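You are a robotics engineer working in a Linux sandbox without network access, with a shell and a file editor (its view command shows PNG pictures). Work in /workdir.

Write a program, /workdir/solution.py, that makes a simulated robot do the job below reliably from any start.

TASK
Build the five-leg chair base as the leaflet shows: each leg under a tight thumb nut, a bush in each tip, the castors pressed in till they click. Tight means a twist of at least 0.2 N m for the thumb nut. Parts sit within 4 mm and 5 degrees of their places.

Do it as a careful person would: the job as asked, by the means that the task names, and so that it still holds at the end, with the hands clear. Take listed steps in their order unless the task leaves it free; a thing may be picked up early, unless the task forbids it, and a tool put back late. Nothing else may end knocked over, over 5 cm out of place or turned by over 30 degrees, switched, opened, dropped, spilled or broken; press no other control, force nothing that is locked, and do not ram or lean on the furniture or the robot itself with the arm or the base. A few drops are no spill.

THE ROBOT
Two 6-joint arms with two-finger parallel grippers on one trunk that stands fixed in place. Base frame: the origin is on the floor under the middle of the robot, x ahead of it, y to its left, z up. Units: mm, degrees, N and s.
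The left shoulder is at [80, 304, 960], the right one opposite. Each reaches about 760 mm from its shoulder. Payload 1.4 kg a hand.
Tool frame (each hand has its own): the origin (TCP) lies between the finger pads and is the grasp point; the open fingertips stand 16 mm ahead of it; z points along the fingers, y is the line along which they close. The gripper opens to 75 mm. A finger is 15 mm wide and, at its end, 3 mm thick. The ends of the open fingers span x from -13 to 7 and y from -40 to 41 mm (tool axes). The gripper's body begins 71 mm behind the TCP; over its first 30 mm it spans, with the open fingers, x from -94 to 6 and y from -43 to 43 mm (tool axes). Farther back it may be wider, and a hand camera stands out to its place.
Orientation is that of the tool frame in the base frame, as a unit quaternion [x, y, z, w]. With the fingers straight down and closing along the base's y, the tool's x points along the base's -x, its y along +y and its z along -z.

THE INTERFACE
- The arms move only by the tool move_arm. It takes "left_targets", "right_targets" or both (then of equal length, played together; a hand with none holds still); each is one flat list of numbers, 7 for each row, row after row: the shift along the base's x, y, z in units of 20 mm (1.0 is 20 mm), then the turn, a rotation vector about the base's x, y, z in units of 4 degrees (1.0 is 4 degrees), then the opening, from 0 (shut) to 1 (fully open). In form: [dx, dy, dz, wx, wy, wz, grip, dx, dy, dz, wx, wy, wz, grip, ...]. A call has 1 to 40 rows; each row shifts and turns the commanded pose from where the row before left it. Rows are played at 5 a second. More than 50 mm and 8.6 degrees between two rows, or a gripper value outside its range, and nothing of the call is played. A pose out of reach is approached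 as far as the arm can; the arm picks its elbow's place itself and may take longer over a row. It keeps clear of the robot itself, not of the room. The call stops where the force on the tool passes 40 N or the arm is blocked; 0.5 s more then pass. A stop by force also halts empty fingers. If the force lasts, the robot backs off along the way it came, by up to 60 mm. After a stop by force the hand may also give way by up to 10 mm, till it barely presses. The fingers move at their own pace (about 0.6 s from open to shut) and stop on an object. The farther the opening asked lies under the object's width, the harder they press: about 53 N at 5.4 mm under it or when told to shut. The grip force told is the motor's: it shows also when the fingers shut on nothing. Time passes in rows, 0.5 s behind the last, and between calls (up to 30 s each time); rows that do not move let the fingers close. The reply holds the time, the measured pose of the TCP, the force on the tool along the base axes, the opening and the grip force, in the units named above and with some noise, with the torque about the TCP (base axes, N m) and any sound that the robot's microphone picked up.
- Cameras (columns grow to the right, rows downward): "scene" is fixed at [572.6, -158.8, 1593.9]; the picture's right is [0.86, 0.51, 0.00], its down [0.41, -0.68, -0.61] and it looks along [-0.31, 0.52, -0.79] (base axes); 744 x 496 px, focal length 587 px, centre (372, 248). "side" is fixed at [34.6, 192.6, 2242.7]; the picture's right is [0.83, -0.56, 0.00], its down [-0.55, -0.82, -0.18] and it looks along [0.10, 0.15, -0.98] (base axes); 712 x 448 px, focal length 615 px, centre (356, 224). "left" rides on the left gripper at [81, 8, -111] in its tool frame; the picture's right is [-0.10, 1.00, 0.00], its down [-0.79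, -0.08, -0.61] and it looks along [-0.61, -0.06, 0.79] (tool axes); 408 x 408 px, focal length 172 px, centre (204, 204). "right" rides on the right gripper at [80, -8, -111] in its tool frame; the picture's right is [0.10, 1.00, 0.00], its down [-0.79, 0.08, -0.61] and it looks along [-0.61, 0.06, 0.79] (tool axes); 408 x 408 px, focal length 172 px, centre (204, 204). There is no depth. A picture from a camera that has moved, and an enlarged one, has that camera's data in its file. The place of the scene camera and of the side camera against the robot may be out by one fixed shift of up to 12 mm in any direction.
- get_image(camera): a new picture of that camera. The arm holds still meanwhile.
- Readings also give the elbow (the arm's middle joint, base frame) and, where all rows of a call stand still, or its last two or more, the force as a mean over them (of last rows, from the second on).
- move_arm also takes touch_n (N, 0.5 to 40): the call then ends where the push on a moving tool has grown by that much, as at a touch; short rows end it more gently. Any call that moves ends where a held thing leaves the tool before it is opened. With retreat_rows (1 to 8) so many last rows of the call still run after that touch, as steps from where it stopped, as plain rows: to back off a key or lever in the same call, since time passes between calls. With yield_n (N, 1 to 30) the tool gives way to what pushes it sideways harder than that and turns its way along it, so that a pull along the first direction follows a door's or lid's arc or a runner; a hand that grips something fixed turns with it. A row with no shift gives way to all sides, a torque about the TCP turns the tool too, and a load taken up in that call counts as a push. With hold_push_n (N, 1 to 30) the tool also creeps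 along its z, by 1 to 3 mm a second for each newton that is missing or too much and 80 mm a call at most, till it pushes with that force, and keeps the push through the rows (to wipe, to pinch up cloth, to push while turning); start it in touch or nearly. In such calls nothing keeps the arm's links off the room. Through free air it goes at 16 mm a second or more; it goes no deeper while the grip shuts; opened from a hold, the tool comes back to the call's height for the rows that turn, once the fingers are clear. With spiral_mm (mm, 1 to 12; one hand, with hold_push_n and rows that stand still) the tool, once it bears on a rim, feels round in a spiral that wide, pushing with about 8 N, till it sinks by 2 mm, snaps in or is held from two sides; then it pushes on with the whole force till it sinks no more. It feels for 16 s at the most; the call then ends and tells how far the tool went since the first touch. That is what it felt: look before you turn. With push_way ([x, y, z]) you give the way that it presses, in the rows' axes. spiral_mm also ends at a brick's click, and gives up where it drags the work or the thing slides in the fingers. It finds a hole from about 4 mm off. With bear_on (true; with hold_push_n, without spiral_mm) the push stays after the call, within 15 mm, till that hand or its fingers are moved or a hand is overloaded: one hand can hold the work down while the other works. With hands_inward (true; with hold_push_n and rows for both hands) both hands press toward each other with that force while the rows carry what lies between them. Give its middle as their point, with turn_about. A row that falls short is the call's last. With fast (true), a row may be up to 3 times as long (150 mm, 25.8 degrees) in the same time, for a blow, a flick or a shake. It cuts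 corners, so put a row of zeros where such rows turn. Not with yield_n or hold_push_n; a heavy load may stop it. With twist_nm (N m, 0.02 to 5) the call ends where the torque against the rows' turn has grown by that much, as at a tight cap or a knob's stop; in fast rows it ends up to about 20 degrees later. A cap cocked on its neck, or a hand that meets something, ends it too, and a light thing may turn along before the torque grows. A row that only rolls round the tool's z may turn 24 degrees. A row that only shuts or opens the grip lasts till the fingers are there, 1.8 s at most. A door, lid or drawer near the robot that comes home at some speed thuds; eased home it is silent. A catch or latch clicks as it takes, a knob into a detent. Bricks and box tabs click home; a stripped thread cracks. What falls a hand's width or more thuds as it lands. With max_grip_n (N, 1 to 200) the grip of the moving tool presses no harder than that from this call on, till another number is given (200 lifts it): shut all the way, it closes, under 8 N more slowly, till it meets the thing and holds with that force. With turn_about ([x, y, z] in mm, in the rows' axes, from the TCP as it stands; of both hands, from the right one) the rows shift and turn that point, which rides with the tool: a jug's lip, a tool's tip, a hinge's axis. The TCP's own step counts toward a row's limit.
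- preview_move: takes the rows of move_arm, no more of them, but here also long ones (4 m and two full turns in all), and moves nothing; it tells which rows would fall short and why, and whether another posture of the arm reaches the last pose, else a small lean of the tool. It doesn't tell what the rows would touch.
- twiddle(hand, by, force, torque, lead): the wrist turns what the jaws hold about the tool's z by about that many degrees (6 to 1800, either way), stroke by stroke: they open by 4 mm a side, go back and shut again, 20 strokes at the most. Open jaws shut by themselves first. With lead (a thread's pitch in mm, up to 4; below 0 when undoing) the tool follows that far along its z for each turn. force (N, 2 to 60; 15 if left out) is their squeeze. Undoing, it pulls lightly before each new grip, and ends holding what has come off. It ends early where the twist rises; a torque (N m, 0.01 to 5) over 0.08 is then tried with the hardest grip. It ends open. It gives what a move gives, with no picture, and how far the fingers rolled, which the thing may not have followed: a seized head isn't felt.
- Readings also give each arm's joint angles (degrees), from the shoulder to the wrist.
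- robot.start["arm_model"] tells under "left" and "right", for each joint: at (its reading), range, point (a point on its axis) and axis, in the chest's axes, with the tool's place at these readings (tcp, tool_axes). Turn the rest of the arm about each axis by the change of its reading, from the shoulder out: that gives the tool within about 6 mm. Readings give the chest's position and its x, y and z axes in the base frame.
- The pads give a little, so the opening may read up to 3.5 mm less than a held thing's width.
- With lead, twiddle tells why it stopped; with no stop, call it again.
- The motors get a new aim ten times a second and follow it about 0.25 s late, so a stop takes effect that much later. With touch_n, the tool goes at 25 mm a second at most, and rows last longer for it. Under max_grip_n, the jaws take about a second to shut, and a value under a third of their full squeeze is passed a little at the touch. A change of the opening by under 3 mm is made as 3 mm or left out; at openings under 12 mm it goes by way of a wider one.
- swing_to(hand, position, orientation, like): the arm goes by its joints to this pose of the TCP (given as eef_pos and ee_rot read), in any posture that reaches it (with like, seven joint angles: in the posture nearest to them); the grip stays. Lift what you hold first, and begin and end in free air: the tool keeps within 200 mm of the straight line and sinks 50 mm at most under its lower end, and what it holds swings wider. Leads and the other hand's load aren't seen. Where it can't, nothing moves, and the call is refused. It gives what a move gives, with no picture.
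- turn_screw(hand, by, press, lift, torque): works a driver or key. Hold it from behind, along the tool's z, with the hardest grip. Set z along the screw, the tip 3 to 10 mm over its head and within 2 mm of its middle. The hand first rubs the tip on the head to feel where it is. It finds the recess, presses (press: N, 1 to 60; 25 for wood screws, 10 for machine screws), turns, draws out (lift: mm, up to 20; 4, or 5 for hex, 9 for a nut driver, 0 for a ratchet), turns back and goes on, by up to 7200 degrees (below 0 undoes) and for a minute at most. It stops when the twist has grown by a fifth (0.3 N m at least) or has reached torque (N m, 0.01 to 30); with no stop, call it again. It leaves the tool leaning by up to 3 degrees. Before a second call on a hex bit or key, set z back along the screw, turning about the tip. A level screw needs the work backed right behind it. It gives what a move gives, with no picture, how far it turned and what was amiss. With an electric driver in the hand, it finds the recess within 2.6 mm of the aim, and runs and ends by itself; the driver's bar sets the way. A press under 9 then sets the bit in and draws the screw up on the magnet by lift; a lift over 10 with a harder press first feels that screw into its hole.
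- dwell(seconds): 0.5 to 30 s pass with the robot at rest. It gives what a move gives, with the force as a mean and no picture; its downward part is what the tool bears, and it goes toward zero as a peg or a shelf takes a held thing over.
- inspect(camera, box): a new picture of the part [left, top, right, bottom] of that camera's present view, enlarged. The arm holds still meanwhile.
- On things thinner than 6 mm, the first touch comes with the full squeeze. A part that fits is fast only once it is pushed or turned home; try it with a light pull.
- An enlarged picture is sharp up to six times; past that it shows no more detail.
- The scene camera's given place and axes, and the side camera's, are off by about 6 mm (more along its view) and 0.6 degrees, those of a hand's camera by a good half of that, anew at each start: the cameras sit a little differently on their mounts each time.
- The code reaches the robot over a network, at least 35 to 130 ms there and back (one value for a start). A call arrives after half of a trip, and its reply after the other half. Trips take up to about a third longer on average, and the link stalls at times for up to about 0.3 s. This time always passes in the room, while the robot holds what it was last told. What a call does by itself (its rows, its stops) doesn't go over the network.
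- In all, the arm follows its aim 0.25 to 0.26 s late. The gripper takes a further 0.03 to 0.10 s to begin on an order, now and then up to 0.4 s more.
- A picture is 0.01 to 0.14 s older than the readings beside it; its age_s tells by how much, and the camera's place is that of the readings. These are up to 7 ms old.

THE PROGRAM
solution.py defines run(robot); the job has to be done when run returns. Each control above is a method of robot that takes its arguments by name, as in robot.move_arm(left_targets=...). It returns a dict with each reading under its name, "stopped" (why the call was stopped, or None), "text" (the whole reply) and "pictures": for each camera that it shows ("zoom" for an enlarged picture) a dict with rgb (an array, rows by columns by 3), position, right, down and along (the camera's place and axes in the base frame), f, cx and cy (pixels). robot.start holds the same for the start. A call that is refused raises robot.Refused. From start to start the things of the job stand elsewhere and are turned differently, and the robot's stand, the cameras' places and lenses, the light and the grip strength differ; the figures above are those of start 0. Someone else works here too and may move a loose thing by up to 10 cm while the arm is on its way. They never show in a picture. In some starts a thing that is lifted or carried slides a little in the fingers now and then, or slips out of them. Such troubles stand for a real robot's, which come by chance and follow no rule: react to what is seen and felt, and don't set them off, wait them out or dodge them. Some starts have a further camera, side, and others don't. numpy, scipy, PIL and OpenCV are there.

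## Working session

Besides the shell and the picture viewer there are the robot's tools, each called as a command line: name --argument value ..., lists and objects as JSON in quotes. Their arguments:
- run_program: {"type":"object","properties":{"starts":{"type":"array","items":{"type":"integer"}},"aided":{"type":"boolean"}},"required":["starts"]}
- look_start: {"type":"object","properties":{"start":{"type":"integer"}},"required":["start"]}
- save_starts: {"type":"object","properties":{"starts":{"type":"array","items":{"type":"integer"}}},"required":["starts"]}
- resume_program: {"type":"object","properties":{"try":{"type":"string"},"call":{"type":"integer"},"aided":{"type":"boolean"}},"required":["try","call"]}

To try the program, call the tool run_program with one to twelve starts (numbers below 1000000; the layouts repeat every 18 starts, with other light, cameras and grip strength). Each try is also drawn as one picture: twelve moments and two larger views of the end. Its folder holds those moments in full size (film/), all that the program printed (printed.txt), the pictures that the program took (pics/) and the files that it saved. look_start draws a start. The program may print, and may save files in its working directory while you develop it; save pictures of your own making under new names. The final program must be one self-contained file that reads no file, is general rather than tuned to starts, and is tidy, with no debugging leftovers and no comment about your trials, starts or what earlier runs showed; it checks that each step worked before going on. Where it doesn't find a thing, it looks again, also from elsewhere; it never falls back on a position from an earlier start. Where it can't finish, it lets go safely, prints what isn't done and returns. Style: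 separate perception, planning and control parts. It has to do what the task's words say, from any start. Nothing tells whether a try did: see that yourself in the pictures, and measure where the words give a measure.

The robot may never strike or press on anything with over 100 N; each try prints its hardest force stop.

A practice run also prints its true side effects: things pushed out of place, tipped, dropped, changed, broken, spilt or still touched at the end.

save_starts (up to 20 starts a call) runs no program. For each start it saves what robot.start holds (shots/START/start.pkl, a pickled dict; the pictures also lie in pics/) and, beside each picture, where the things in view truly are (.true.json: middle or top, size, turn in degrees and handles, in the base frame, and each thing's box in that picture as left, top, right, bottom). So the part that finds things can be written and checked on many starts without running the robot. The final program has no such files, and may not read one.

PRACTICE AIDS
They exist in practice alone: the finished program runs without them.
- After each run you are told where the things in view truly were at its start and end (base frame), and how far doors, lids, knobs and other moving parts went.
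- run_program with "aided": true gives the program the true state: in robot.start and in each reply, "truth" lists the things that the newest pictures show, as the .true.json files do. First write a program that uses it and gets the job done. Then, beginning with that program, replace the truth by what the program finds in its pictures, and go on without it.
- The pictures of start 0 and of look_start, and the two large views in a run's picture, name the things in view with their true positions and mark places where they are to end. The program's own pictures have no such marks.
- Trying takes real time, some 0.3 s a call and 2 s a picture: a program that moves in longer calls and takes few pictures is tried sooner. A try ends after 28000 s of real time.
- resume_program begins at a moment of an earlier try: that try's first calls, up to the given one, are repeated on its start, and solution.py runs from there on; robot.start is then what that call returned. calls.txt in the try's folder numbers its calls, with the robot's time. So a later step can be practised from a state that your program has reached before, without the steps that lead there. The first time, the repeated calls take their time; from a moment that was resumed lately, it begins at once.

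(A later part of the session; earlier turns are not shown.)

```bash
cd /workdir && for s in 95 97 99 101 102 105; do echo == $s; grep -E 'MOVE|PRINT|DROP|find|press|occupant|dest|sink' runs/052_start$s/out.txt | grep -v 'occupant.* 0\.[0-3][0-9] ' | cut -c1-150 | awk '/Pick castor|Drag castor/{f=1} f{print}' | grep -v 'places lack'; done
```

```text
== 95
MOVE Pick castor [ 580 -173  795] t2 111/0.72 c27 r t28 J5+7 J6+12 el79 op67
  dest None [290.   4. 758.] t47 r t22 J5-13 J6+35 el62
MOVE Pick castor [317   2 768] t36 167/0.92 c15 l t6 J5-3 J6+45 el81 op67
  dest 1 [604. 151. 795.] t0 l t30 J5-1 J6-2 el48
DROP castor [620.6 147.1 895.1]
PRINT #772 trouble: test drop of a castor
  occupant #788 bush 1 0.83 home [-0.1 -0.4 1.0 -0.0 -0.1 0.0] 
  find [616.2 148.7] False cpu4 ['castor [532  30 767] t85 159/0.81']
MOVE Pick castor [ 428 -173  795] t2 135/0.85 c26 r t28 J5+10 J6+18 el124 op67
  dest None [290.   4. 758.] t47 r t21 J5-13 J6+37 el63
MOVE Pick castor [316   3 769] t35 190/0.93 c13 l t5 J5-3 J6+46 el82 op67
  dest 1 [604. 153. 795.] t0 l t30 J5-1 J6-2 el49
  sink #845 h0.8 [-1.3 0.5 0.3 0.0 0.5] Fz1
  sink #847 h0.3 [-0.4 -0.3 -0.3 -0.2 -0.4] Fz3
  press [-0.4 0.2 -0.4] 2/839.2 -1/839.9 2/837.3 -0/838.7 0/839.0
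  occupant #857 castor 1 0.90 home [0.4 -0.0 0.8 -0.3 -0.1 15.1] 
MOVE Pick castor [ 515 -183  791] t7 125/0.80 c34 r t13 J5-12 J6+91 el79 op67
  dest None [333.  85. 758.] t47 r t27 J5-10 J6-21 el109
MOVE Pick castor [325  51 769] t47 184/0.99 c20 l t27 J5+21 J6-43 el76 op67
  dest 4 [265. 264. 795.] t0 l t20 J5-17 J6-108 el139
DROP castor [272.5 240.1 896.6]
PRINT #890 trouble: test drop of a castor
  occupant #906 bush 4 0.79 home [-0.5 -0.2 0.2 0.3 -0.4 -0.0] 
  find [274.1 242.2] False cpu4 []
  find [274.1 242.2] True cpu37 []
MOVE Pick castor [ 656 -173  796] t1 139/0.81 c33 r t39 J5+9 J6+10 el67 op67
  dest None [315.  -4. 758.] t47 r t14 J5+4 J6-23 el50
MOVE Pick castor [322  28 768] t47 174/0.93 c21 l t27 J5-25 J6+108 el120 op67
  dest 4 [265. 263. 795.] t0 l t20 J5-18 J6-108 el139
  sink #984 h2.1 [0.2 0.2 0.4 -0.0 -0.4] Fz3
  occupant #989 castor 4 0.90 NOT [0.6 0.1 2.8 -0.5 0.1 59.8] 
MOVE Pick castor [257 249 828] t0 140/0.90 c49 l t10 J5-7 J6+60 el136 op67
  sink #994 h2.8 [0.1 0.4 -0.4 -0.1 0.0] Fz0
  sink #997 h1.2 [-0.8 -1.1 -0.3 0.1 -0.4] Fz6
  press [-1.4 0.7 0.7] 9/839.2 15/836.5 20/835.1 0/839.5
  occupant #1006 castor 4 0.92 home [-0.8 0.1 2.9 0.2 -0.5 59.2] 
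  occupant #1009 castor 1 0.85 home [0.1 -0.5 1.5 -0.2 0.1 15.1] 
  occupant #1012 castor 4 0.87 home [-0.3 0.5 1.9 -0.4 0.7 58.7] 
PRINT #1013 not done: a castor is in, but turned by 15 degrees
PRINT #1013 not done: a castor is in, but turned by 59 degrees
== 97
MOVE Pick castor [ 409 -119  818] t2 131/0.78 c14 l t28 J5+23 J6+54 el50 op67
  dest 4 [609. 167. 818.] t0 l t31 J5-3 J6-4 el50
DROP castor [558.2 5.4 919.8]
PRINT #713 trouble: test drop of a castor
  occupant #729 bush 4 0.79 home [-0.2 -0.2 1.5 0.0 0.2 -0.0] 
  find [556.6 6.9] False cpu4 []
  find [556.6 6.9] True cpu7 ['castor [ 341 -169  790] t88 112/0.80']
MOVE Pick castor [ 561 -120  819] t3 116/0.80 c26 r t28 J5+6 J6+17 el70 op67
  dest None [284.  32. 781.] t47 r t21 J5-18 J6+48 el65
MOVE Pick castor [319  20 792] t47 169/0.90 c14 l t17 J5-8 J6+28 el64 op67
  dest 4 [608. 167. 818.] t0 l t30 J5-4 J6-4 el50
PRINT #805 trouble: the bush does not show under the castor
  dest None [281.  95. 781.] t47 l t7 J5+0 J6+2 el112
  occupant #832 bush 4 0.81 home [0.2 -0.7 1.4 0.3 0.5 -0.0] 
  find [612.2 162.2] False cpu0 []
MOVE Pick castor [305  73 790] t47 184/0.86 c18 l t17 J5+1 J6+3 el79 op67
  dest 4 [609. 167. 818.] t0 l t30 J5-10 J6-16 el48
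PRINT #871 trouble: the hand met something on its way down
  dest None [293.  47. 781.] t47 l t14 J5-0 J6+6 el64
  occupant #900 bush 4 0.79 home [-0.5 -0.1 1.0 -0.2 -0.0 -0.0] 
  find [617.7 157.3] False cpu0 []
MOVE Pick castor [317  24 793] t47 184/0.76 c20 l t17 J5-1 J6+4 el58 op67
  dest None [275. 208. 781.] t47 l t1 J5-0 J6-1 el122
MOVE Pick castor [296 196 792] t36 184/0.87 c20 l t6 J5+1 J6-0 el119 op67
  dest 4 [609. 167. 818.] t0 l t30 J5+11 J6+24 el46
PRINT #958 trouble: the hand met something on its way down
  dest None [281.  47. 781.] t47 l t9 J5-0 J6+6 el104
  occupant #985 bush 4 0.79 home [-0.4 -0.3 1.1 0.2 -0.1 -0.0] 
  find [613.6 165.2] False cpu0 []
MOVE Pick castor [307  25 791] t48 184/0.90 c23 l t18 J5-1 J6+5 el60 op67
  dest 2 [268. 277. 818.] t0 l t30 J5-30 J6-104 el139
  sink #1044 h3.0 [-0.1 1.3 0.6 0.4 -0.5] Fz2
  occupant #1049 castor 2 0.88 NOT [0.4 0.6 3.5 -0.4 0.3 75.1] 
MOVE Pick castor [266 263 852] t1 150/0.88 c55 l t1 J5-1 J6-79 el141 op67
  sink #1055 h3.5 [0.3 1.3 -0.5 0.1 0.0] Fz-1
  occupant #1061 castor 2 0.82 NOT [-0.3 0.1 3.7 -0.0 0.3 42.0] 
MOVE Pick castor [257 267 852] t0 144/0.82 c46 l t10 J5-7 J6+42 el131 op67
  sink #1066 h3.7 [2.1 0.9 -0.5 -0.0 0.0] Fz-1
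  sink #1068 h2.8 [2.8 0.8 -0.3 -0.4 -0.5] Fz5
  press [2.7 1.1 1.8] 10/837.5 16/836.5 22/834.9 -0/837.5
  occupant #1077 castor 2 0.85 NOT [-0.7 0.4 4.7 -0.1 0.2 40.7] 
PRINT #1077 trouble: the castor does not sit at its place
  occupant #1087 castor 2 0.86 home [0.4 -0.3 2.0 -0.1 0.2 40.8] 
  find [257.6 264.0] False cpu13 []
  find [257.6 264.0] True cpu55 []
MOVE Pick castor [ 485 -123  819] t3 116/0.79 c31 l t29 J5+6 J6+35 el37 op67
PRINT #1119 trouble: the castor does not come up
  find [471.8 -114.2] False cpu12 []
  find [471.8 -114.2] True cpu27 ['castor [ 273 -241  783] t46 140/0.80']
MOVE Pick castor [ 485 -124  819] t4 136/0.87 c37 r t26 J5+15 J6+35 el91 op67
  dest None [284.  32. 781.] t47 r t20 J5-17 J6+50 el65
MOVE Pick castor [318  22 792] t47 200/0.94 c24 l t17 J5-8 J6+28 el65 op67
  dest 4 [608. 168. 818.] t0 l t30 J5-11 J6-17 el50
DROP castor [624.9 158.1 919.8]
PRINT #1176 trouble: test drop of a castor
  occupant #1192 bush 4 0.78 home [-0.5 -0.1 1.0 -0.1 -0.4 -0.0] 
  find [620.3 161.4] False cpu10 ['castor [759  32 781] t83 88/0.75']
  find [620.3 161.4] True cpu45 []
MOVE Pick castor [ 300 -196  786] t85 147/0.81 c43 r t15 J5-9 J6-9 el136 op67
PRINT #1217 trouble: the castor is not where it was
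  find [299.1 -203.2] False cpu15 []
  find [299.1 -203.2] True cpu37 []
MOVE Pick castor [ 272 -241  782] t46 127/0.75 c38 r t4 J5-4 J6+24 el131 op67
  dest None [281.  47. 781.] t47 r t3 J5+1 J6-79 el92
MOVE Pick castor [306  21 792] t47 168/0.97 c24 l t17 J5-1 J6+6 el61 op67
  dest 4 [609. 167. 818.] t0 l t30 J5-12 J6-18 el46
PRINT #1296 trouble: the hand met something on its way down
  dest None [293.  47. 781.] t47 l t18 J5+1 J6+5 el113
  occupant #1325 bush 4 0.77 home [-0.4 -0.1 1.1 -0.0 0.0 -0.0] 
  find [612.6 160.7] False cpu10 ['castor [759  32 781] t72 81/0.72']
  find [612.6 160.7] True cpu42 []
PRINT #1345 capped
PRINT #1346 not done: a castor is in, but turned by 41 degrees
== 99
MOVE Pick castor [ 508 -187  796] t1 151/0.86 c29 r t29 J5+6 J6+17 el103 op67
  dest None [296. -55. 757.] t47 r t19 J5-10 J6+25 el68
MOVE Pick castor [323 -49 765] t36 177/0.91 c17 l t6 J5-4 J6+60 el79 op67
  dest 2 [624. 136. 793.] t0 l t30 J5+0 J6-4 el48
DROP castor [639.8 134.4 892.1]
PRINT #736 trouble: test drop of a castor
  occupant #752 bush 2 0.79 home [-0.3 -0.3 0.9 0.1 -0.2 0.0] 
  find [635.0 135.9] False cpu5 ['castor [712  34 765] t77 113/0.67']
MOVE Pick castor [ 584 -187  794] t0 132/0.75 c30 r t30 J5+4 J6+15 el80 op67
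  dest None [294. -46. 757.] t47 r t21 J5-14 J6+36 el72
MOVE Pick castor [320 -47 767] t36 179/0.92 c17 l t6 J5-3 J6+46 el74 op67
  dest 2 [625. 136. 793.] t0 l t30 J5+0 J6-5 el47
  sink #830 h0.7 [-0.3 0.4 0.3 0.2 0.7] Fz-0
  occupant #836 castor 2 0.91 home [0.2 -0.3 1.9 -0.0 -0.4 0.3] 
MOVE Pick castor [639 126 826] t0 155/0.91 c21 l t40 J5-11 J6-17 el70 op67
  sink #842 h1.9 [0.1 1.8 0.2 -0.5 0.0] Fz1
  sink #843 h-0.2 [-0.6 4.0 0.3 0.0 0.2] Fz4
  press [-0.9 3.5 0.3] 2/842.3 0/843.1 2/840.2 0/843.2 2/836.4 -1/841.6 -2/841.8
  occupant #855 castor 2 0.90 home [-0.2 0.1 1.5 -0.3 -0.2 1.0] 
MOVE Pick castor [ 432 -188  794] t1 129/0.74 c27 l t32 J5+17 J6+47 el48 op67
  dest 0 [282. 238. 793.] t0 l t27 J5-24 J6-97 el137
DROP castor [308.9 210.1 902.3]
PRINT #865 trouble: test drop of a castor
BOARD MOVED [497.4 194.6 739.1]
  occupant #881 bush 0 0.82 home [-0.2 -0.3 0.6 0.4 -0.2 -0.0] 
  find [309.8 212.1] False cpu3 []
  find [309.8 212.1] True cpu45 []
MOVE Pick castor [ 578 -289  758] t47 159/0.81 c34 r t13 J5+1 J6+16 el55 op67
  dest None [343. -24. 757.] t47 r t13 J5+1 J6+17 el92
  dest None [307.  71. 757.] t47 r t61 J5-4 J6+2 el131
MOVE Pick castor [326  99 767] t47 165/0.93 c26 l t17 J5-16 J6+81 el121 op67
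  dest 0 [279. 240. 793.] t0 l t30 J5-28 J6-105 el139
  sink #958 h3.7 [-0.2 2.2 0.7 -0.4 -0.2] Fz2
  occupant #964 castor 0 0.88 NOT [0.2 0.9 3.5 -0.3 0.3 70.2] 
MOVE Pick castor [274 228 827] t0 148/0.88 c60 l t10 J5-8 J6+65 el138 op67
  sink #969 h3.5 [0.6 2.7 -0.4 -0.0 0.0] Fz0
  sink #971 h2.7 [0.9 2.3 -0.4 -0.5 -0.6] Fz5
  press [-0.8 3.9 -3.9] 9/840.0 17/839.1 21/837.4 24/830.8 -1/834.3
  occupant #981 castor 0 0.89 home [-0.2 0.1 1.7 -0.1 -0.2 70.4] 
  occupant #984 castor 0 0.80 home [-0.7 1.0 1.9 -0.7 1.0 69.9] 
  occupant #987 castor 2 0.81 home [0.0 -0.6 1.4 -0.1 0.3 1.0] 
PRINT #988 not done: a castor is in, but turned by 70 degrees
== 101
MOVE Pick castor [ 564 -183  806] t2 118/0.78 c23 r t28 J5+6 J6+17 el86 op67
  dest None [300. -48. 769.] t47 r t23 J5-10 J6+24 el60
MOVE Pick castor [333 -39 778] t47 186/0.89 c11 l t17 J5-14 J6+55 el59 op67
  dest 1 [596. 147. 805.] t0 l t30 J5-1 J6-3 el54
DROP castor [613.7 141.4 905.7]
PRINT #817 trouble: test drop of a castor
  occupant #833 bush 1 0.81 home [0.2 -0.3 1.1 0.0 0.1 0.0] 
  find [610.4 142.5] False cpu3 ['castor [702 105 772] t140 161/0.73']
MOVE Pick castor [ 639 -183  806] t1 115/0.75 c23 r t29 J5+6 J6+15 el54 op67
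  dest None [287.  20. 769.] t47 r t17 J5-12 J6+44 el63
MOVE Pick castor [321  18 779] t46 191/0.92 c11 l t16 J5-9 J6+38 el72 op67
  dest 1 [597. 148. 805.] t0 l t30 J5-2 J6-4 el54
  sink #904 h1.7 [0.1 1.2 0.5 -0.0 0.3] Fz2
  sink #906 h1.3 [0.2 0.0 -0.2 0.1 -0.4] Fz3
  press [-0.8 1.2 0.2] 1/844.0 -1/845.1 2/843.6 -1/844.9 3/842.6 -0/845.0 -2/840.1 -1/843.7 -4/843.9
  occupant #920 castor 1 0.95 home [0.0 0.1 1.1 0.1 -0.2 15.6] 
MOVE Pick castor [ 412 -182  806] t1 121/0.76 c29 l t31 J5+15 J6+49 el47 op67
PRINT #930 trouble: the castor does not come up
BOARD MOVED [478.9 199.9 751.1]
  find [397.6 -174.5] False cpu3 ['leg [ 281 -158  766] t85 71/0.72']
MOVE Pick castor [ 406 -182  807] t3 141/0.84 c35 r t28 J5+10 J6+29 el129 op67
  dest None [272. 104. 769.] t47 r t19 J5-18 J6+66 el52
MOVE Pick castor [296  96 777] t35 181/0.89 c22 l t25 J5-8 J6+18 el85 op67
  dest 4 [251. 256. 805.] t0 l t10 J5-10 J6-102 el144
DROP castor [266.8 215.6 905.7]
PRINT #975 trouble: test drop of a castor
  occupant #991 bush 4 0.81 home [-0.1 0.0 0.7 0.2 -0.0 0.0] 
  find [268.8 230.4] False cpu23 ['castor [309 217 791] t27 54/0.51', 'nut [277 215 760] t96 35/0.66']
  find [268.8 230.4] True cpu16 ['nut [278 221 757] t93 26/0.65', 'castor [333 221 786] t58 37/0.55', 'bush [465 230 808] t85 32/0.58']
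MOVE Pick castor [ 482 -181  807] t1 135/0.84 c36 r t30 J5+8 J6+21 el113 op67
  dest None [270.  11. 769.] t47 r t19 J5-14 J6+44 el69
MOVE Pick castor [296  11 779] t36 176/0.88 c21 l t26 J5-16 J6+38 el70 op67
  dest 4 [252. 259. 805.] t0 l t10 J5-9 J6-103 el144
  sink #1054 h2.4 [-0.6 -0.4 0.2 0.2 -0.1] Fz3
  occupant #1060 castor 4 0.90 NOT [0.4 0.1 2.7 -0.5 0.2 50.4] 
MOVE Pick castor [242 247 839] t1 153/0.90 c47 l t10 J5-8 J6+50 el136 op67
  sink #1065 h2.7 [0.4 0.7 -0.5 0.0 0.0] Fz-1
  sink #1067 h1.9 [1.5 0.3 -0.0 -0.2 -0.6] Fz3
  press [0.4 2.7 -0.1] 10/838.6 15/838.0 18/833.5 26/832.3 -1/837.8
  occupant #1077 castor 4 0.93 home [-0.4 0.2 2.6 0.4 -0.5 48.9] 
  occupant #1080 castor 1 0.85 home [-0.1 -0.4 1.2 -0.1 -0.2 16.3] 
  occupant #1083 castor 4 0.85 home [-0.1 0.4 1.7 -0.1 0.2 48.6] 
PRINT #1084 not done: a castor is in, but turned by 16 degrees
PRINT #1084 not done: a castor is in, but turned by 49 degrees
== 102
MOVE Pick castor [ 571 -175  803] t3 109/0.67 c25 r t27 J5+7 J6+12 el79 op67
  dest None [280. -57. 766.] t47 r t21 J5-9 J6+19 el70
MOVE Pick castor [305 -52 777] t36 164/0.85 c13 l t6 J5-6 J6+62 el79 op67
  dest 3 [612. 137. 803.] t0 l t30 J5-2 J6-4 el52
DROP castor [625.5 137.5 900.8]
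PRINT #789 trouble: test drop of a castor
  occupant #805 bush 3 0.83 home [-0.5 -0.0 0.9 -0.1 -0.4 -0.0] 
  find [621.1 139.0] False cpu3 ['castor [717  96 767] t76 130/0.73']
  find [621.1 139.0] True cpu49 ['bush [446 162 799] t77 28/0.55']
MOVE Pick castor [ 418 -177  804] t2 107/0.73 c26 r t28 J5+10 J6+17 el125 op67
  dest None [279. -48. 766.] t47 r t19 J5-11 J6+32 el79
MOVE Pick castor [306 -50 776] t35 172/0.89 c13 l t5 J5-5 J6+48 el74 op67
  dest 3 [611. 137. 803.] t0 l t30 J5-1 J6-4 el51
  sink #875 h6.4 [-1.3 0.4 1.6 1.6 1.8] Fz0
  sink #877 h0.3 [-1.2 -1.7 -0.2 -0.1 -0.6] Fz2
  press [-1.4 -1.3 -0.5] 1/844.1 -2/845.0 4/842.4 -1/844.9 2/840.4 0/843.8 -2/844.2
  occupant #889 castor 3 0.91 home [0.5 0.1 0.9 0.0 -0.3 14.9] 
MOVE Pick castor [ 481 -193  800] t7 115/0.73 c28 l t39 J5-17 J6-38 el37 op67
  dest None [282. 580. 802.] t169 l t0 J5-0 J6-29 el93
MOVE Pick castor [300 579 771] t55 150/0.54 c23 l t25 J5+10 J6-25 el59 op67
MOVE Pick castor [308 581 774] t81 150/0.70 c43 l t33 J5+21 J6-17 el56 op67
MOVE Pick castor [ 349 -295  767] t90 125/0.68 c44 r t30 J5-10 J6+11 el89 op67
  dest 1 [267. 233. 803.] t0 r t60 J5-25 J6-17 el104
DROP castor [614.1 -184.9 907.9]
PRINT #933 trouble: test drop of a castor
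  occupant #949 bush 1 0.75 home [-0.0 0.1 0.9 0.1 0.0 -0.0] 
  find [608.5 -189.4] False cpu10 ['castor [ 571 -269  766] t90 71/0.58']
  find [608.5 -189.4] True cpu37 []
MOVE Pick castor [306 583 774] t90 168/0.92 c53 l t1 J5+1 J6-28 el95 op67
  dest None [310. 126. 757.] t88 l t3 J5-3 J6-47 el116
MOVE Pick castor [311  96 776] t89 195/0.80 c42 l t39 J5+19 J6-30 el75 op67
  dest 1 [268. 236. 803.] t0 l t50 J5-49 J6-115 el142
  sink #1016 h1.4 [-0.8 2.8 1.0 -0.1 -0.3] Fz4
  occupant #1022 castor 1 0.96 NOT [0.4 0.9 2.5 -0.3 -0.3 -66.4] 
MOVE Pick castor [261 254 836] t0 168/0.96 c58 l t0 J5-1 J6-43 el136 op67
  sink #1027 h2.5 [-0.9 2.7 -0.6 0.3 -0.0] Fz-0
  sink #1030 h1.5 [-0.8 2.3 -0.4 -0.2 0.2] Fz8
  press [-0.6 1.0 1.3] 10/840.6 16/840.2 22/839.4 27/838.2 1/840.4
  occupant #1040 castor 1 0.88 home [0.1 0.7 2.5 -0.5 -0.7 -67.0] 
  occupant #1043 castor 1 0.85 home [0.3 0.9 2.5 -0.4 -0.4 -67.1] 
  occupant #1046 castor 3 0.85 home [0.0 -0.9 1.7 -0.2 0.0 15.1] 
PRINT #1047 not done: a castor is in, but turned by 67 degrees
PRINT #1047 not done: a castor is in, but turned by 15 degrees
== 105
MOVE Pick castor [ 499 -167  807] t3 142/0.84 c28 r t27 J5+10 J6+19 el104 op67
  dest None [286.  24. 769.] t47 r t22 J5-13 J6+41 el58
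MOVE Pick castor [312  23 779] t36 187/0.91 c15 l t6 J5-4 J6+40 el82 op67
  dest 1 [594. 170. 806.] t0 l t30 J5-2 J6-5 el49
DROP castor [604.9 169.9 898.7]
PRINT #753 trouble: test drop of a castor
  occupant #769 bush 1 0.82 home [0.1 -0.4 0.6 -0.1 0.2 -0.0] 
  find [601.0 171.2] False cpu7 ['castor [627  85 778] t90 115/0.69', 'bush [646 168 771] t0 81/0.69']
MOVE Pick castor [ 574 -167  806] t1 154/0.87 c28 r t29 J5+9 J6+16 el82 op67
  dest None [291. 137. 769.] t47 r t22 J5-20 J6+76 el54
MOVE Pick castor [315 123 779] t35 190/0.93 c16 l t5 J5-1 J6+6 el99 op67
  dest 1 [594. 171. 806.] t0 l t30 J5-3 J6-5 el48
PRINT #831 trouble: the hand met something on its way down
  dest None [380.  -0. 769.] t47 l t13 J5-0 J6-3 el66
  occupant #859 bush 1 0.84 home [0.0 -0.4 0.6 0.1 0.2 0.0] 
  find [594.4 171.3] False cpu2 []
MOVE Pick castor [ 423 -167  806] t1 124/0.78 c30 l t31 J5+14 J6+46 el43 op67
PRINT #881 trouble: the castor does not come up
  find [398.8 -161.4] False cpu3 ['leg [ 296 -150  765] t84 65/0.67']
MOVE Pick castor [406 -21 778] t47 193/0.94 c33 r t7 J5-5 J6-91 el87 op67
  dest None [329. 153. 769.] t47 r t5 J5+1 J6-13 el55
MOVE Pick castor [321 121 779] t47 193/0.93 c20 l t37 J5+28 J6-47 el86 op67
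  dest 4 [250. 271. 806.] t0 l t10 J5-11 J6-100 el143
  sink #949 h2.9 [0.4 -0.4 -0.2 -0.1 -0.2] Fz3
  occupant #955 castor 4 0.90 NOT [-0.3 0.2 2.6 0.0 0.3 45.6] 
MOVE Pick castor [239 258 839] t0 166/0.90 c46 l t10 J5-8 J6+47 el134 op67
  sink #960 h2.6 [0.4 -0.2 -0.2 0.2 -0.0] Fz0
  sink #962 h1.7 [1.2 -1.0 -0.4 -0.4 -0.9] Fz4
  press [-0.6 0.7 -1.3] 10/844.0 15/841.5 19/838.1 26/837.0 0/842.2
  occupant #972 castor 4 0.89 home [-0.9 0.5 2.8 0.2 -0.4 43.9] 
MOVE Pick castor [ 423 -166  808] t3 161/0.88 c38 r t27 J5+13 J6+22 el123 op67
  dest None [291. 137. 769.] t47 r t22 J5-19 J6+78 el57
MOVE Pick castor [313 123 779] t35 187/0.92 c25 l t5 J5-1 J6+3 el99 op67
  dest 1 [594. 168. 806.] t0 l t30 J5-3 J6-5 el48
DROP castor [524.8 -17.5 889.5]
PRINT #1005 trouble: test drop of a castor
  occupant #1021 bush 1 0.83 home [0.1 -0.7 0.6 0.4 0.2 0.0] 
  find [521.2 -14.7] False cpu4 ['castor [543 -36 779] t47 169/0.84']
MOVE Pick castor [543 -36 779] t47 169/0.84 c37 r t23 J5+20 J6+56 el53 op67
  dest None [380.  -0. 769.] t47 r t22 J5+1 J6+1 el97
MOVE Pick castor [399  20 779] t47 177/0.94 c23 l t17 J5-17 J6+72 el64 op67
  dest 1 [594. 171. 806.] t0 l t30 J5-2 J6-5 el48
PRINT #1081 trouble: the hand met something on its way down
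  dest None [296.  48. 769.] t47 l t5 J5+0 J6+0 el73
  occupant #1110 bush 1 0.86 home [-0.2 -0.2 0.2 0.1 0.0 0.0] 
  find [576.8 170.5] False cpu3 []
MOVE Pick castor [312  37 776] t35 197/0.88 c26 l t5 J5-1 J6+4 el83 op67
  dest 1 [594. 171. 806.] t0 l t30 J5+13 J6+23 el53
  sink #1180 h4.2 [-3.0 -0.5 -0.7 0.4 -0.2] Fz2
  occupant #1186 castor 1 0.97 home [-0.2 0.3 1.9 -0.1 -0.4 1.6] 
MOVE Pick castor [608 161 838] t0 163/0.97 c39 l t40 J5-12 J6-31 el74 op67
  sink #1192 h3.3 [8.7 11.0 7.7 -6.5 -0.1] Fz0
  sink #1194 h2.6 [4.7 3.5 0.2 -0.8 0.1] Fz3
  press [2.5 2.8 2.9] 1/834.7 0/835.6 3/833.1 0/834.7 -1/834.8
  occupant #1204 castor 1 0.88 home [0.4 0.8 1.2 0.2 -0.4 -4.4] 
  occupant #1207 castor 1 0.81 home [0.0 -0.5 1.8 0.1 0.1 -5.7] 
  occupant #1210 castor 4 0.89 home [-0.5 -0.2 3.5 0.2 -0.5 43.8] 
PRINT #1211 not done: a castor is in, but turned by 6 degrees
PRINT #1211 not done: a castor is in, but turned by 44 degrees
```

```bash
cd /workdir && cat m/55_grasps.py
```

```text
# =============================================================================
# Planning: grasps, and the chain of picks and puts that brings a part to its seat
# =============================================================================

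class Grasps:
    """Ways to pinch a kind of part: poses of the tool in its frame, all round some closing lines.

    A line is a frame whose y runs between the pads, the width there, how far ahead
    of the TCP it may lie between the fingers (the best first), and a cost.
    """

    PAD_MIDDLE = -1.5

    def __init__(self, kind, lines):
        rows = []
        for (frame, width, aheads, cost), flip in itertools.product(lines, (0, 180)):
            points = np.r_[finger_points(width + 4), hand_points("left", width + 4)]
            for rank, ahead in enumerate(aheads):
                pinch = np.array([self.PAD_MIDDLE, 0, ahead])
                poses = frame @ turn_y(np.arange(0, 360, 10.0)) @ turn_z(flip) @ shift(*-pinch)
                clear = ~inside(transform(poses, points), SHAPES[kind].solids, 1.4).any(1)
                rows += [(pose, pinch, width, cost + 1.2 * rank) for pose in poses[clear]]
        self.poses, self.pinches, self.widths, self.costs = (np.array(column) for column in zip(*rows))


# A leg is best held near its hole, where a catch on the stud has no lever to turn it in the fingers.
GRASPS = {
    "leg": Grasps("leg", [(shift(-42, 0, 13.5), 24.8, (14,), 0)]
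                  + [(shift(x, 0, 11) @ turn_x(roll), width, (11, 16), cost)
                     for x, cost in ((-20, 5), (10, 14), (40, 18)) for roll, width in ((0, 24.8), (90, 22))]),
    "nut": Grasps("nut", [(shift(z=11), 26.2, (9, 12, 14.5), 0), (shift(z=8), 26.2, (14.5,), 9)]),
    "bush": Grasps("bush", [(shift(z=19), 24.1, (9.5, 12.5), 0), (shift(z=6), 16.7, (11,), 3)]),
    "castor": Grasps("castor", [(shift(*CASTOR_AXLE), 48.6, (8, 15), 0),
                                (shift(*CASTOR_AXLE) @ shift(-14), 48.6, (8,), 1)]
                     + [(shift(*CASTOR_AXLE) @ shift(y=y) @ turn_y(-spin) @ turn_z(90), 50, (10,), 4)
                        for y in (-17, 17) for spin in (0, 47, -88)])}
RELEASE = {"leg": 6.0, "nut": 0.0, "bush": 8.0, "castor": 0.0}      # from this height a part drops home by itself
HOVER = {"leg": 9.0, "nut": 9.0, "bush": 26.0, "castor": 28.0}      # this far over the rim it leaves its seat in view
STROKE = 95.0               # a nut is turned from this roll of the hand to its opposite
PRESSING_TILT = 33.0        # of the hand, at most
REGRASP_COST, FAIR, HOPELESS = 12.0, 30.0, 150.0


def hand_roll(side, tools):
    """How far tools that point down are turned from having the camera toward the shoulder."""
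    return wrap(heading(-tools[..., :3, 0]) - heading(tools[..., :3, 3] - shoulder(side)))


def reach_costs(arm, tools):
    """How awkward tool poses are for the arm; infinite where it does not reach them."""
    joints = arm.errors.joints_for(tools)
    room = np.minimum(joints - JOINT_LOW, JOINT_HIGH - joints)
    strain = (np.maximum(1 - room / [10, 15, 28, 15, 35, 12], 0) ** 2).sum(-1)
    tilt, lean, elbow = angle_between(tools[..., :3, 2], -UP), joints[..., 4] - 90, joints[..., 2]
    stretch = 20 * np.maximum(1 - (elbow - JOINT_LOW[2]) / 30, 0) ** 2.5 + np.maximum(elbow - 135, 0) / 3
    stretch += 25 * (elbow < arm.stall + 6) + np.maximum(joints[..., 0] - 60, 0)     # the latter across the trunk
    return np.where((room >= 0).all(-1), 3 * strain + stretch + (tilt / 40) ** 2 + (lean / 50) ** 2, np.inf)


def clearance_costs(side, tools, opening, relief):
    """How cramped the hand is at tool poses; infinite where it would touch something."""
    fingers, hand = finger_points(opening), hand_points(side, opening)
    costs = np.where(relief.gap(tools, fingers, 2) > 1.2, 0.0, np.inf)
    for points, margin, height, cost in ((hand, 4, 3, np.inf), (fingers, 4, 2, 3), (fingers, 8, 2, 1),
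                                         (hand, 8, 7, 4), (hand, 16, 12, 1.5)):
        left = np.flatnonzero(np.isfinite(costs))
        costs[left] += np.where(relief.gap(tools[left], points, margin) > height, 0, cost)
    return costs


def pose_costs(arm, tools, openings, relief):
    """The cost of putting the tool at each of any array of poses."""
    shape, openings = tools.shape[:-2], np.broadcast_to(openings, tools.shape[:-2]).ravel()
    tools, costs = tools.reshape(-1, 4, 4), np.full(len(openings), np.inf)
    near = np.flatnonzero((tools[:, 2, 2] < -0.37) & (length(tools[:, :3, 3] - shoulder(arm.side)) < 790))
    for some in np.array_split(near, len(near) // 4000 + 1):
        costs[some] = reach_costs(arm, tools[some])
        some = some[np.isfinite(costs[some])]
        for opening in np.unique(openings[some]):
            alike = some[openings[some] == opening]
            costs[alike] += clearance_costs(arm.side, tools[alike], opening, relief)
        for mishap in arm.mishaps:
            costs[some] += 8 * (abs(tools[some] - mishap)[:, :2] < [0.35, 0.35, 0.35, 20]).all((1, 2))
    return costs.reshape(shape)


def pressing_costs(grasps):
    """How ill grasps of a castor suit a hard push along its stem; off the axle, the wheels roll out of the pinch."""
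    levers = (transform(grasps, 8 * UP) - CASTOR_AXLE)[:, [0, 2]]
    return (angle_between(grasps[:, :3, 2], -UP) / 16) ** 2 + (length(levers) / 4.5) ** 2


def lookout(arm, point, distance, aside, relief):
    """A tool pose from which the hand's camera sees the point clear of the fingers, at an angle aside; or None."""
    slant, roll, share = grid(np.arange(-12, 55, 6.0), np.arange(-90, 91, 45.0), np.array([1, 0.85, 0.7]))
    tools = (shift(*point) @ turn_z(heading(point - shoulder(arm.side))) @ turn_y(-slant) @ turn_x(aside)
             @ shift(z=distance * share) @ turn_z(roll) @ turn_y(12) @ FINGERS_DOWN @ shift(-80, 0, 111))
    costs = reach_costs(arm, tools) + (slant / 30) ** 2 + abs(roll) / 60 + 15 * (1 - share)
    costs[relief.gap(tools, np.r_[finger_points(FULL_OPENING), hand_points(arm.side, FULL_OPENING)], 25) < 20] = np.inf
    return tools[costs.argmin()] if np.isfinite(costs.min()) else None


def twins(part):
    """The poses that a part may be said to have: all those round its axis, if it is round."""
    if part.kind not in ROUND:
        return part.pose[None]
    upward = part.pose[2, :3]
    return part.pose @ turn_z(heading(upward) * (abs(upward[2]) < 0.9) + np.arange(0, 360, 15.0))


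def free_spots(scene, relief, kind):
    """Places on the board with room round them: some that both arms reach, and some by the left one."""
    x, y = grid(*[np.arange(-half + 32, half - 31, 12.0) for half in BOARD_HALF])
    places = transform(scene.board.pose, np.c_[x, y, 0 * x])
    radii = np.array([length((places - shoulder(side))[:, :2]) for side in MIRROR])
    least = 36 if kind == "castor" else 24
    cramped = sum(relief.top(places, margin) > scene.level + 1 for margin in (least + 12, least + 28))
    spots = []
    for remoteness, count in ((radii.max(0), 7 * (kind != "leg")), (abs(radii[0] - 380), 3 + 5 * (kind == "leg"))):
        ranks = np.where(relief.top(places, least) > scene.level + 1, np.inf, remoteness + 35 * cramped)
        for _ in range(count):
            if np.isfinite(ranks.min()):
                spots.append(places[ranks.argmin()])
                ranks[length(places - spots[-1]) < 40 + 30 * (kind == "leg")] = np.inf
    return spots


# For a kind and a way of lying: turns by which a part may be let go askew, to topple into that way.
TOPPLES = {**{("leg", way): [turn_x(-28), turn_x(28)] for way in (0, 1, 3)}, ("castor", 0): [turn_y(-32)],
           ("nut", 0): [turn_y(20)], ("nut", 1): [turn_y(12)], ("bush", 1): [turn_y(15), turn_y(30), turn_y(-20)]}


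def stagings(scene, relief, kind, rests):
    """Poses in which a part can be put down, the numbers of the states they lead to, and which are askew."""
    shape, yaws, rows = SHAPES[kind], turn_z(np.arange(0, 360, 15.0)), []
    points = shape.edges(np.array([0, 0, 500.0]))[0][::3]
    for spot, number in itertools.product(free_spots(scene, relief, kind), rests):
        rest, first = RESTS[kind][number], len(rows)
        poses = shift(*spot) @ yaws @ rest
        under = relief.top(transform(poses, points), 10)
        roomy = (under < scene.level + 1).all(1) & ((under < scene.level - 1).mean(1) < 0.15)
        for yaw, pose in zip(yaws[roomy], poses[roomy]):
            state = first if stands(kind, rest) else len(rows)
            rows.append((pose, state, False))
            for topple in TOPPLES.get((kind, number), []) * (len(rests) > 2):
                askew = topple @ rest
                askew[:3, 3] += transform(rest, MIDDLES[kind]) - transform(askew, MIDDLES[kind])
                askew[2, 3] += (8 if kind == "leg" else 3) - transform(askew, points)[:, 2].min()
                rows.append((shift(*spot) @ yaw @ askew, state, True))
    poses, states, askew = zip(*rows) if rows else ((), (), ())
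    return np.reshape(poses, (-1, 4, 4)), np.array(states, int), np.array(askew, bool)


class Pick:
    """A planned pick: the tool's pose, the opening, and the part's pose in the tool frame once the pads bear."""

    def __init__(self, planner, cost, arm, part, pose, number, skew, opening):
        grasps = GRASPS[part.kind]
        self.planner, self.cost, self.arm, self.part, self.opening = planner, cost, arm, part, opening
        self.pinch, self.width = grasps.pinches[number], grasps.widths[number]
        self.hold, self.twin = inverse(grasps.poses[number]), inverse(part.pose) @ pose
        self.tools = (pose @ grasps.poses[number] @ shift(*self.pinch) @ skew @ shift(*-self.pinch))[None]


class Planner:
    """Finds by value iteration what it costs to get a part of one kind from each grasp to an open seat.

    With no open seat the aim is only to get it out of the way. A wide planner also
    tries the unusual ways of lying. A part that has been begun stays in its seat.
    """

    # Turns of the hand about its x and z away from a true grasp; the part gives way to the pads.
    SKEWS = {False: ([0], [0]), True: ([-20, -12, 0, 12, 20], [-30, -15, 0, 15, 30])}

    def __init__(self, scene, arms, kind, places, wide=False, begun=False):
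        self.scene, self.arms, self.kind, self.begun, self.relief = scene, arms, kind, begun, scene.relief()
        rests = range(0 if begun else len(RESTS[kind]) if wide else 1 + (kind == "castor"))
        self.crowded = self.relief.plus(scene.shunned)
        self.stagings, states, askew = stagings(scene, self.crowded, kind, rests)
        swivel = {"leg": 0, "castor": 180 if begun else 90}.get(kind, 180)
        self.spins = np.arange(-swivel, swivel + 1, 15.0)
        self.places = np.repeat(places, len(self.spins)).tolist()
        self.seats = np.reshape([scene.seat(kind, place) @ turn_z(self.spins) for place in places], (-1, 4, 4))
        grasps = GRASPS[kind]
        self.retaking = self._retaking_costs(grasps) if kind == "castor" and not begun else None
        seat = {arm: self._seat_costs(arm, grasps.poses, grasps.widths).min(0, initial=np.inf) for arm in arms}
        put = {arm: self._put_costs(arm, self.stagings, grasps.poses, grasps.widths) for arm in arms}
        self.onward = np.full(len(states), np.inf if places else 0.0) + 10 * askew
        for _ in range(5):
            self.holding = {arm: np.minimum(seat[arm], (put[arm] + self.onward[:, None]).min(0, initial=np.inf))
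                            + grasps.costs for arm in arms}
            if places:
                picks = np.min([(put[arm] + self.holding[arm]).min(1) for arm in arms], 0)
                values = np.full(len(states), np.inf)
                np.minimum.at(values, states[~askew], picks[~askew])
                self.onward = REGRASP_COST + values[states] + 10 * askew

    def _put_costs(self, arm, poses, grasps, widths):
        return pose_costs(arm, shift(z=0.5) @ poses[..., None, :, :] @ grasps, widths + 16, self.relief)

    def _entry_costs(self, arm, grasps, widths):
        """The costs of having the hand at and over the seats: a row for each seat, a column for each grasp."""
        tools = self.seats[:, None] @ grasps
        costs = pose_costs(arm, shift(z=RELEASE[self.kind]) @ tools, widths + 10, self.relief)
        left = np.isfinite(costs)
        costs[left] += reach_costs(arm, shift(z=ENTRY[self.kind] + HOVER[self.kind] + 3) @ tools[left])
        costs += angle_between(abs(grasps[:, :3, 1]), np.array([0, 1.0, 0])) ** 2 / 20
        return costs + (angle_between(grasps[:, :3, 2], -UP) / 16) ** 2

    def _retaking_costs(self, grasps):
        """What it costs to take a castor anew in each of its seats, to swivel it outward and press it in."""
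        best = np.inf
        for arm in self.arms:
            costs = self._entry_costs(arm, grasps.poses, grasps.widths).reshape(-1, len(self.spins), len(grasps.poses))
            best = np.minimum(best, (costs + costs[:, self.spins == 0] + pressing_costs(grasps.poses)).min(-1))
        return REGRASP_COST + np.minimum(0.6 * best, 80)[..., None]

    def _seat_costs(self, arm, grasps, widths):
        costs = self._entry_costs(arm, grasps, widths)
        tilts, cameras = angle_between(grasps[:, :3, 2], -UP), transform(grasps, [80, 0, -111])
        if self.kind == "nut":
            costs[:, tilts > 6] = np.inf
            return costs + abs(hand_roll(arm.side, self.seats[:, None] @ grasps) - STROKE) / 25
        if self.kind != "castor":
            return costs + 3 * (self.kind == "leg") * (cameras[:, 0] > 0)
        spins = abs(self.spins[:, None])
        if self.begun:
            return costs + pressing_costs(grasps) + 25 * (spins > 0) + spins / 3
        # A castor that goes in with an odd grasp is taken anew to be pressed. The wheels must not hide its stem.
        costs = costs.reshape(-1, len(self.spins), len(grasps))
        odd = np.isinf(costs[:, self.spins == 0]) | (tilts > PRESSING_TILT)
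        sight = heading((cameras - CASTOR_AXLE)[:, [2, 0]])
        costs += 25 * np.clip(np.minimum(sight + 18, 54 - sight) / 8, 0, 1) + spins / 25
        return (costs + np.where(odd, self.retaking, pressing_costs(grasps))).reshape(-1, len(grasps))

    def best_pick(self, part, skewed=False, relief=None):
        """The pick of this part that leads to a seat most cheaply, if there is one."""
        grasps, poses, best = GRASPS[self.kind], twins(part), None
        leans, rolls = grid(*map(np.array, self.SKEWS[skewed]))
        skews, skew_costs = turn_x(leans) @ turn_z(rolls), (leans / 9) ** 2 + (rolls / 14) ** 2
        for arm, (spare, cost) in itertools.product(self.arms, ((18, 0), (11, 2.5))):
            tilts = angle_between((poses[:, None] @ grasps.poses)[..., :3, 2], -UP)
            twin, number = np.nonzero(np.isfinite(self.holding[arm]) & (tilts < 72))
            tools = poses[twin] @ grasps.poses[number] @ shift(*grasps.pinches[number].T)
            slant = 90 - angle_between(tools[:, :3, 1], UP)
            tools = tools[:, None] @ skews @ shift(*-grasps.pinches[number].T)[:, None]
            openings = grasps.widths[number] + spare
            costs = pose_costs(arm, tools, openings[:, None], relief or self.relief) + skew_costs + cost
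            costs += (self.holding[arm][number] + (slant / 15) ** 2)[:, None]
            if costs.min(initial=np.inf) < (best.cost if best else HOPELESS):
                row, column = np.unravel_index(costs.argmin(), costs.shape)
                best = Pick(self, costs.min(), arm, part, poses[twin[row]], number[row], skews[column], openings[row])
        return best

    def destination(self, arm):
        """Where the arm best takes what it holds: the place (None for the board) and the part's pose there."""
        grasp, width, drops = inverse(arm.hold)[None], np.array([arm.width]), np.array([[0], [2], [4.5]])
        poses = shift(z=drops) @ self.stagings
        put = self._put_costs(arm, poses, grasp, width)[..., 0] + np.minimum(self.onward, 1e3) + 3 * drops
        seat = self._seat_costs(arm, grasp, width)[:, 0]
        if seat.min(initial=np.inf) < put.min(initial=np.inf):
            return self.places[seat.argmin()], self.seats[seat.argmin()]
        return None, poses.reshape(-1, 4, 4)[put.argmin()] if np.isfinite(put).any() else self._any_way_down(arm)

    def _any_way_down(self, arm):
        """A pose just over the board, or over where it came from, for a part that lies oddly in the fingers."""
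        spots = np.array([middle(arm.load), *free_spots(self.scene, self.crowded, self.kind)])
        number, tilt, roll = grid(np.arange(len(spots)), np.arange(0, 61, 15.0), np.arange(-105, 106, 15.0))
        turns = turn_z(heading(spots[number] - shoulder(arm.side))) @ turn_y(-tilt) @ turn_z(roll) @ FINGERS_DOWN
        tools = shift(*(spots[number] - transform(turns @ arm.hold, MIDDLES[self.kind])).T) @ turns
        tools = np.r_[tools, [arm.load.pose @ inverse(arm.hold)]]
        points = np.r_[arm.points(), finger_points(arm.width + 16)]
        tools = shift(z=3 - self.relief.gap(tools, points, 5)) @ tools
        heights = transform(tools @ arm.hold, MIDDLES[self.kind])[:, 2]
        return tools[(reach_costs(arm, tools) + heights + 25 * (np.r_[number, 0] == 0)).argmin()] @ arm.hold


class Drag:
    """A planned pull with the shut fingers on a part that is too far off for a pinch; they bear on it with weight."""

    opening = 0.0
    NEEDLESS = 550.0        # nearer to a shoulder than this, no part is dragged

    def __init__(self, cost, arm, part, tools, weight):
        self.cost, self.arm, self.part, self.tools, self.weight = cost, arm, part, tools, weight


def plan_drag(arms, part, relief):
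    """The drag that brings the part nearest to an arm, if there is one; the relief is without the part."""
    outline, centre, drag = part.points(), middle(part), None
    arm = min(arms, key=lambda arm: length(centre - shoulder(arm.side)))
    away = (centre - shoulder(arm.side)) * [1, 1, 0]
    if length(away) < Drag.NEEDLESS:
        return None
    away = unit(away)
    rim = outline[(outline @ (UP + 0.4 * away)).argmax()]
    rim = np.r_[(centre + away * ((rim - centre) @ away))[:2], rim[2]]
    # The back of the lower finger hooks over the far rim; where that is out of reach, the tip bears short of it.
    tilt, side, past = grid(np.arange(36, 69, 1.0), np.array([-1, 1]), np.r_[2:11:2, -3:-16:-3])
    back, short = np.maximum(past, 0), np.maximum(-past, 0)
    tools = (shift(*rim) @ turn_z(heading(away)) @ shift(-short) @ turn_y(-tilt) @ turn_z(90 * side) @ FINGERS_DOWN
             @ shift(-Grasps.PAD_MIDDLE, -side * (3 + 0.16 * back), back - FINGERTIP))
    costs = pose_costs(arm, tools, 0.0, relief) + tilt / 4 + np.where(short, 25 + short, 40 / past)
    tools, weights, costs = (values[np.isfinite(costs)] for values in (tools, np.where(short, 4, 2), costs))
    for turn, distance in itertools.product(np.arange(-60, 61, 15.0), (20, 35, 50)):
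        moves = np.linspace(0, -distance, 4)[:, None] * transform(turn_z(turn), away)
        if len(tools) and relief.top(outline + moves[1:, None], 3).max() < outline[:, 2].min() + 3:
            paths = shift(*moves.T) @ tools[:, None]
            totals = costs + pose_costs(arm, paths[:, 1:], 0.0, relief).mean(1) + 0.4 * moves[-1] @ away
            if totals.min() < (drag.cost if drag else np.inf):
                drag = Drag(totals.min(), arm, part, paths[totals.argmin()], weights[totals.argmin()])
    return drag


def next_move(scene, planner, part, depth=0):
    """The pick of a part, or else what has to come first: a drag, or the pick of a part that is in the way."""
    arms, others = planner.arms, [other for other in scene.loose if other is not part]
    move = planner.best_pick(part, True)
    if move or depth > 2:
        return move
    wanted = planner.best_pick(part, True, scene.relief(without=others))
    drag = plan_drag(arms, part, scene.relief(without=[part]))
    if not wanted:
        wanted = plan_drag(arms, part, scene.relief(without=scene.loose))
        if drag and drag.cost < wanted.cost + 8:
            return drag
    if wanted:
        near = [other for other in others if length(other.position - part.position) < 300]
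        clashing = [other for other in near if np.isinf(
            clearance_costs(wanted.arm.side, wanted.tools, wanted.opening, Relief(0.0).plus([other]))).any()]
        for other in sorted(clashing or near, key=lambda other: length(other.position - part.position))[:2]:
            move = move or next_move(scene, Planner(scene, arms, other.kind, [], True), other, depth + 1)
    return move or drag


def obstructs(part, kind, seat):
    """Whether a loose part lies where one of this kind comes down to a seat."""
    solids = [solid for height in (0, 15, 30) for solid in Body(kind, shift(z=height) @ seat).solids()]
    return inside(part.points(), solids, 1).mean() > 0.05


def choose_move(scene, arms, kind, places):
    """What is best done next to fit a part of this kind at one of the places; the plain ways are tried first."""
    parts = scene.supply(kind)
    begun = [(part, place) for part in parts if (place := scene.place_under(kind, part.pose)) is not None]
    if begun:
        parts, places = [begun[0][0]], [begun[0][1]]
    for other in scene.loose * (not begun):
        if any(obstructs(other, kind, scene.seat(kind, place)) for place in places):
            if move := next_move(scene, Planner(scene, arms, other.kind, [], True), other):
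                return move
    best = None
    for wide in (False, True):
        planner = Planner(scene, arms, kind, places, wide, bool(begun))
        for skewed in (False, True):
            picks = [best] + [planner.best_pick(part, skewed) for part in parts]
            best = min(filter(None, picks), key=lambda pick: pick.cost, default=None)
            if best and best.cost < FAIR:
                return best
    if best:
        return best
    moves = (next_move(scene, planner, part) for part in parts)
    return next((move for move in moves if move), None)


# =============================================================================
# Planning: where the hub has to stand
# =============================================================================

def hub_costs(scene, hubs):
    """How ill each of these poses of the hub suits the work that is left, which is mostly the left arm's."""
    def over(values, limit):
        return np.maximum(values - limit, 0)

    foot = transform(scene.mount.pose, shoulder("left"))
    studs, sockets = (length((transform(hubs, transform(SPOKES, [radius, 0, 0])) - foot)[..., :2])
                      for radius in (STUD_RADIUS, SOCKET_RADIUS))
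    no_nut, no_castor = (np.array([(kind, place) not in scene.fitted for place in PLACES])
                         for kind in ("nut", "castor"))
    tipping = 0.5 * over(scene.overhangs(hubs), 8)
    costs = over(studs, 460) @ no_nut + (over(sockets, 565) + over(205, sockets) + tipping) @ no_castor
    wheels = transform(SPOKES, [(x, y, 0) for x in (150, 190, 230) for y in (-25, 0, 25)]).reshape(-1, 3)
    for margin, cost in ((4, 60), (12, 20), (22, 6)):
        costs += cost * (scene.ground.top(transform(hubs, wheels), margin) > scene.level + 58).any(1)
    return costs


def hub_goal(scene, gain):
    """The shift that brings the hub to a place better by that gain without sweeping anything along, or None."""
    moves = np.c_[(*grid(*[np.arange(-150, 151, 6.0)] * 2), np.zeros(51 ** 2))]
    moves = moves[(length(moves) == 0) | (length(moves) > 14)]
    costs = hub_costs(scene, shift(*moves.T) @ scene.hub.pose) + 0.05 * length(moves)
    others, outline = Relief(0.0).plus([scene.board, scene.leaflet, *scene.loose]), scene.hub.points()[::2]
    before = others.top(outline, 8) > scene.level + 3
    for share in (0.25, 0.5, 0.75, 1.0):
        touched = others.top(outline + share * moves[:, None], 8) > scene.level + 3
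        costs += 8 * (touched & ~before).any(1)
    return moves[costs.argmin()] if costs[length(moves).argmin()] - costs.min() > gain else None


def hub_grasp(scene, arm, way):
    """A tool pose and the width there for sliding the hub that way: at its ring or, once legs hide that, at a leg."""
    centre, legs = scene.hub.position, [scene.fitted["leg", place] for place in PLACES if ("nut", place) in scene.fast]
    if legs:
        grasps, width = GRASPS["leg"], 24.8
        tools = np.concatenate([leg.pose @ grasps.poses[grasps.widths == width] for leg in legs])
        costs = abs(np.cross(tools[:, :3, 3] - centre, unit(way))[:, 2]) / 8 + (tools[:, 2, 3] - centre[2]) / 2
    else:
        tilt, roll, height = grid(np.arange(0, 41, 4.0), np.arange(-30, 31, 6.0), np.arange(42, 47, 1.0))
        tools = (shift(*centre) @ shift(z=height) @ turn_z(heading(centre - shoulder(arm.side)) + roll)
                 @ turn_y(-tilt) @ FINGERS_DOWN @ shift(-Grasps.PAD_MIDDLE, 0, -12))
        costs, width = 2 * height + abs(roll) / 15, 59.0
    costs += pose_costs(arm, tools, width + 11, scene.relief()) + reach_costs(arm, shift(*way) @ tools)
    if np.isinf(costs.min()):
        raise Trouble("the hub cannot be reached")
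    return tools[costs.argmin()], width
```

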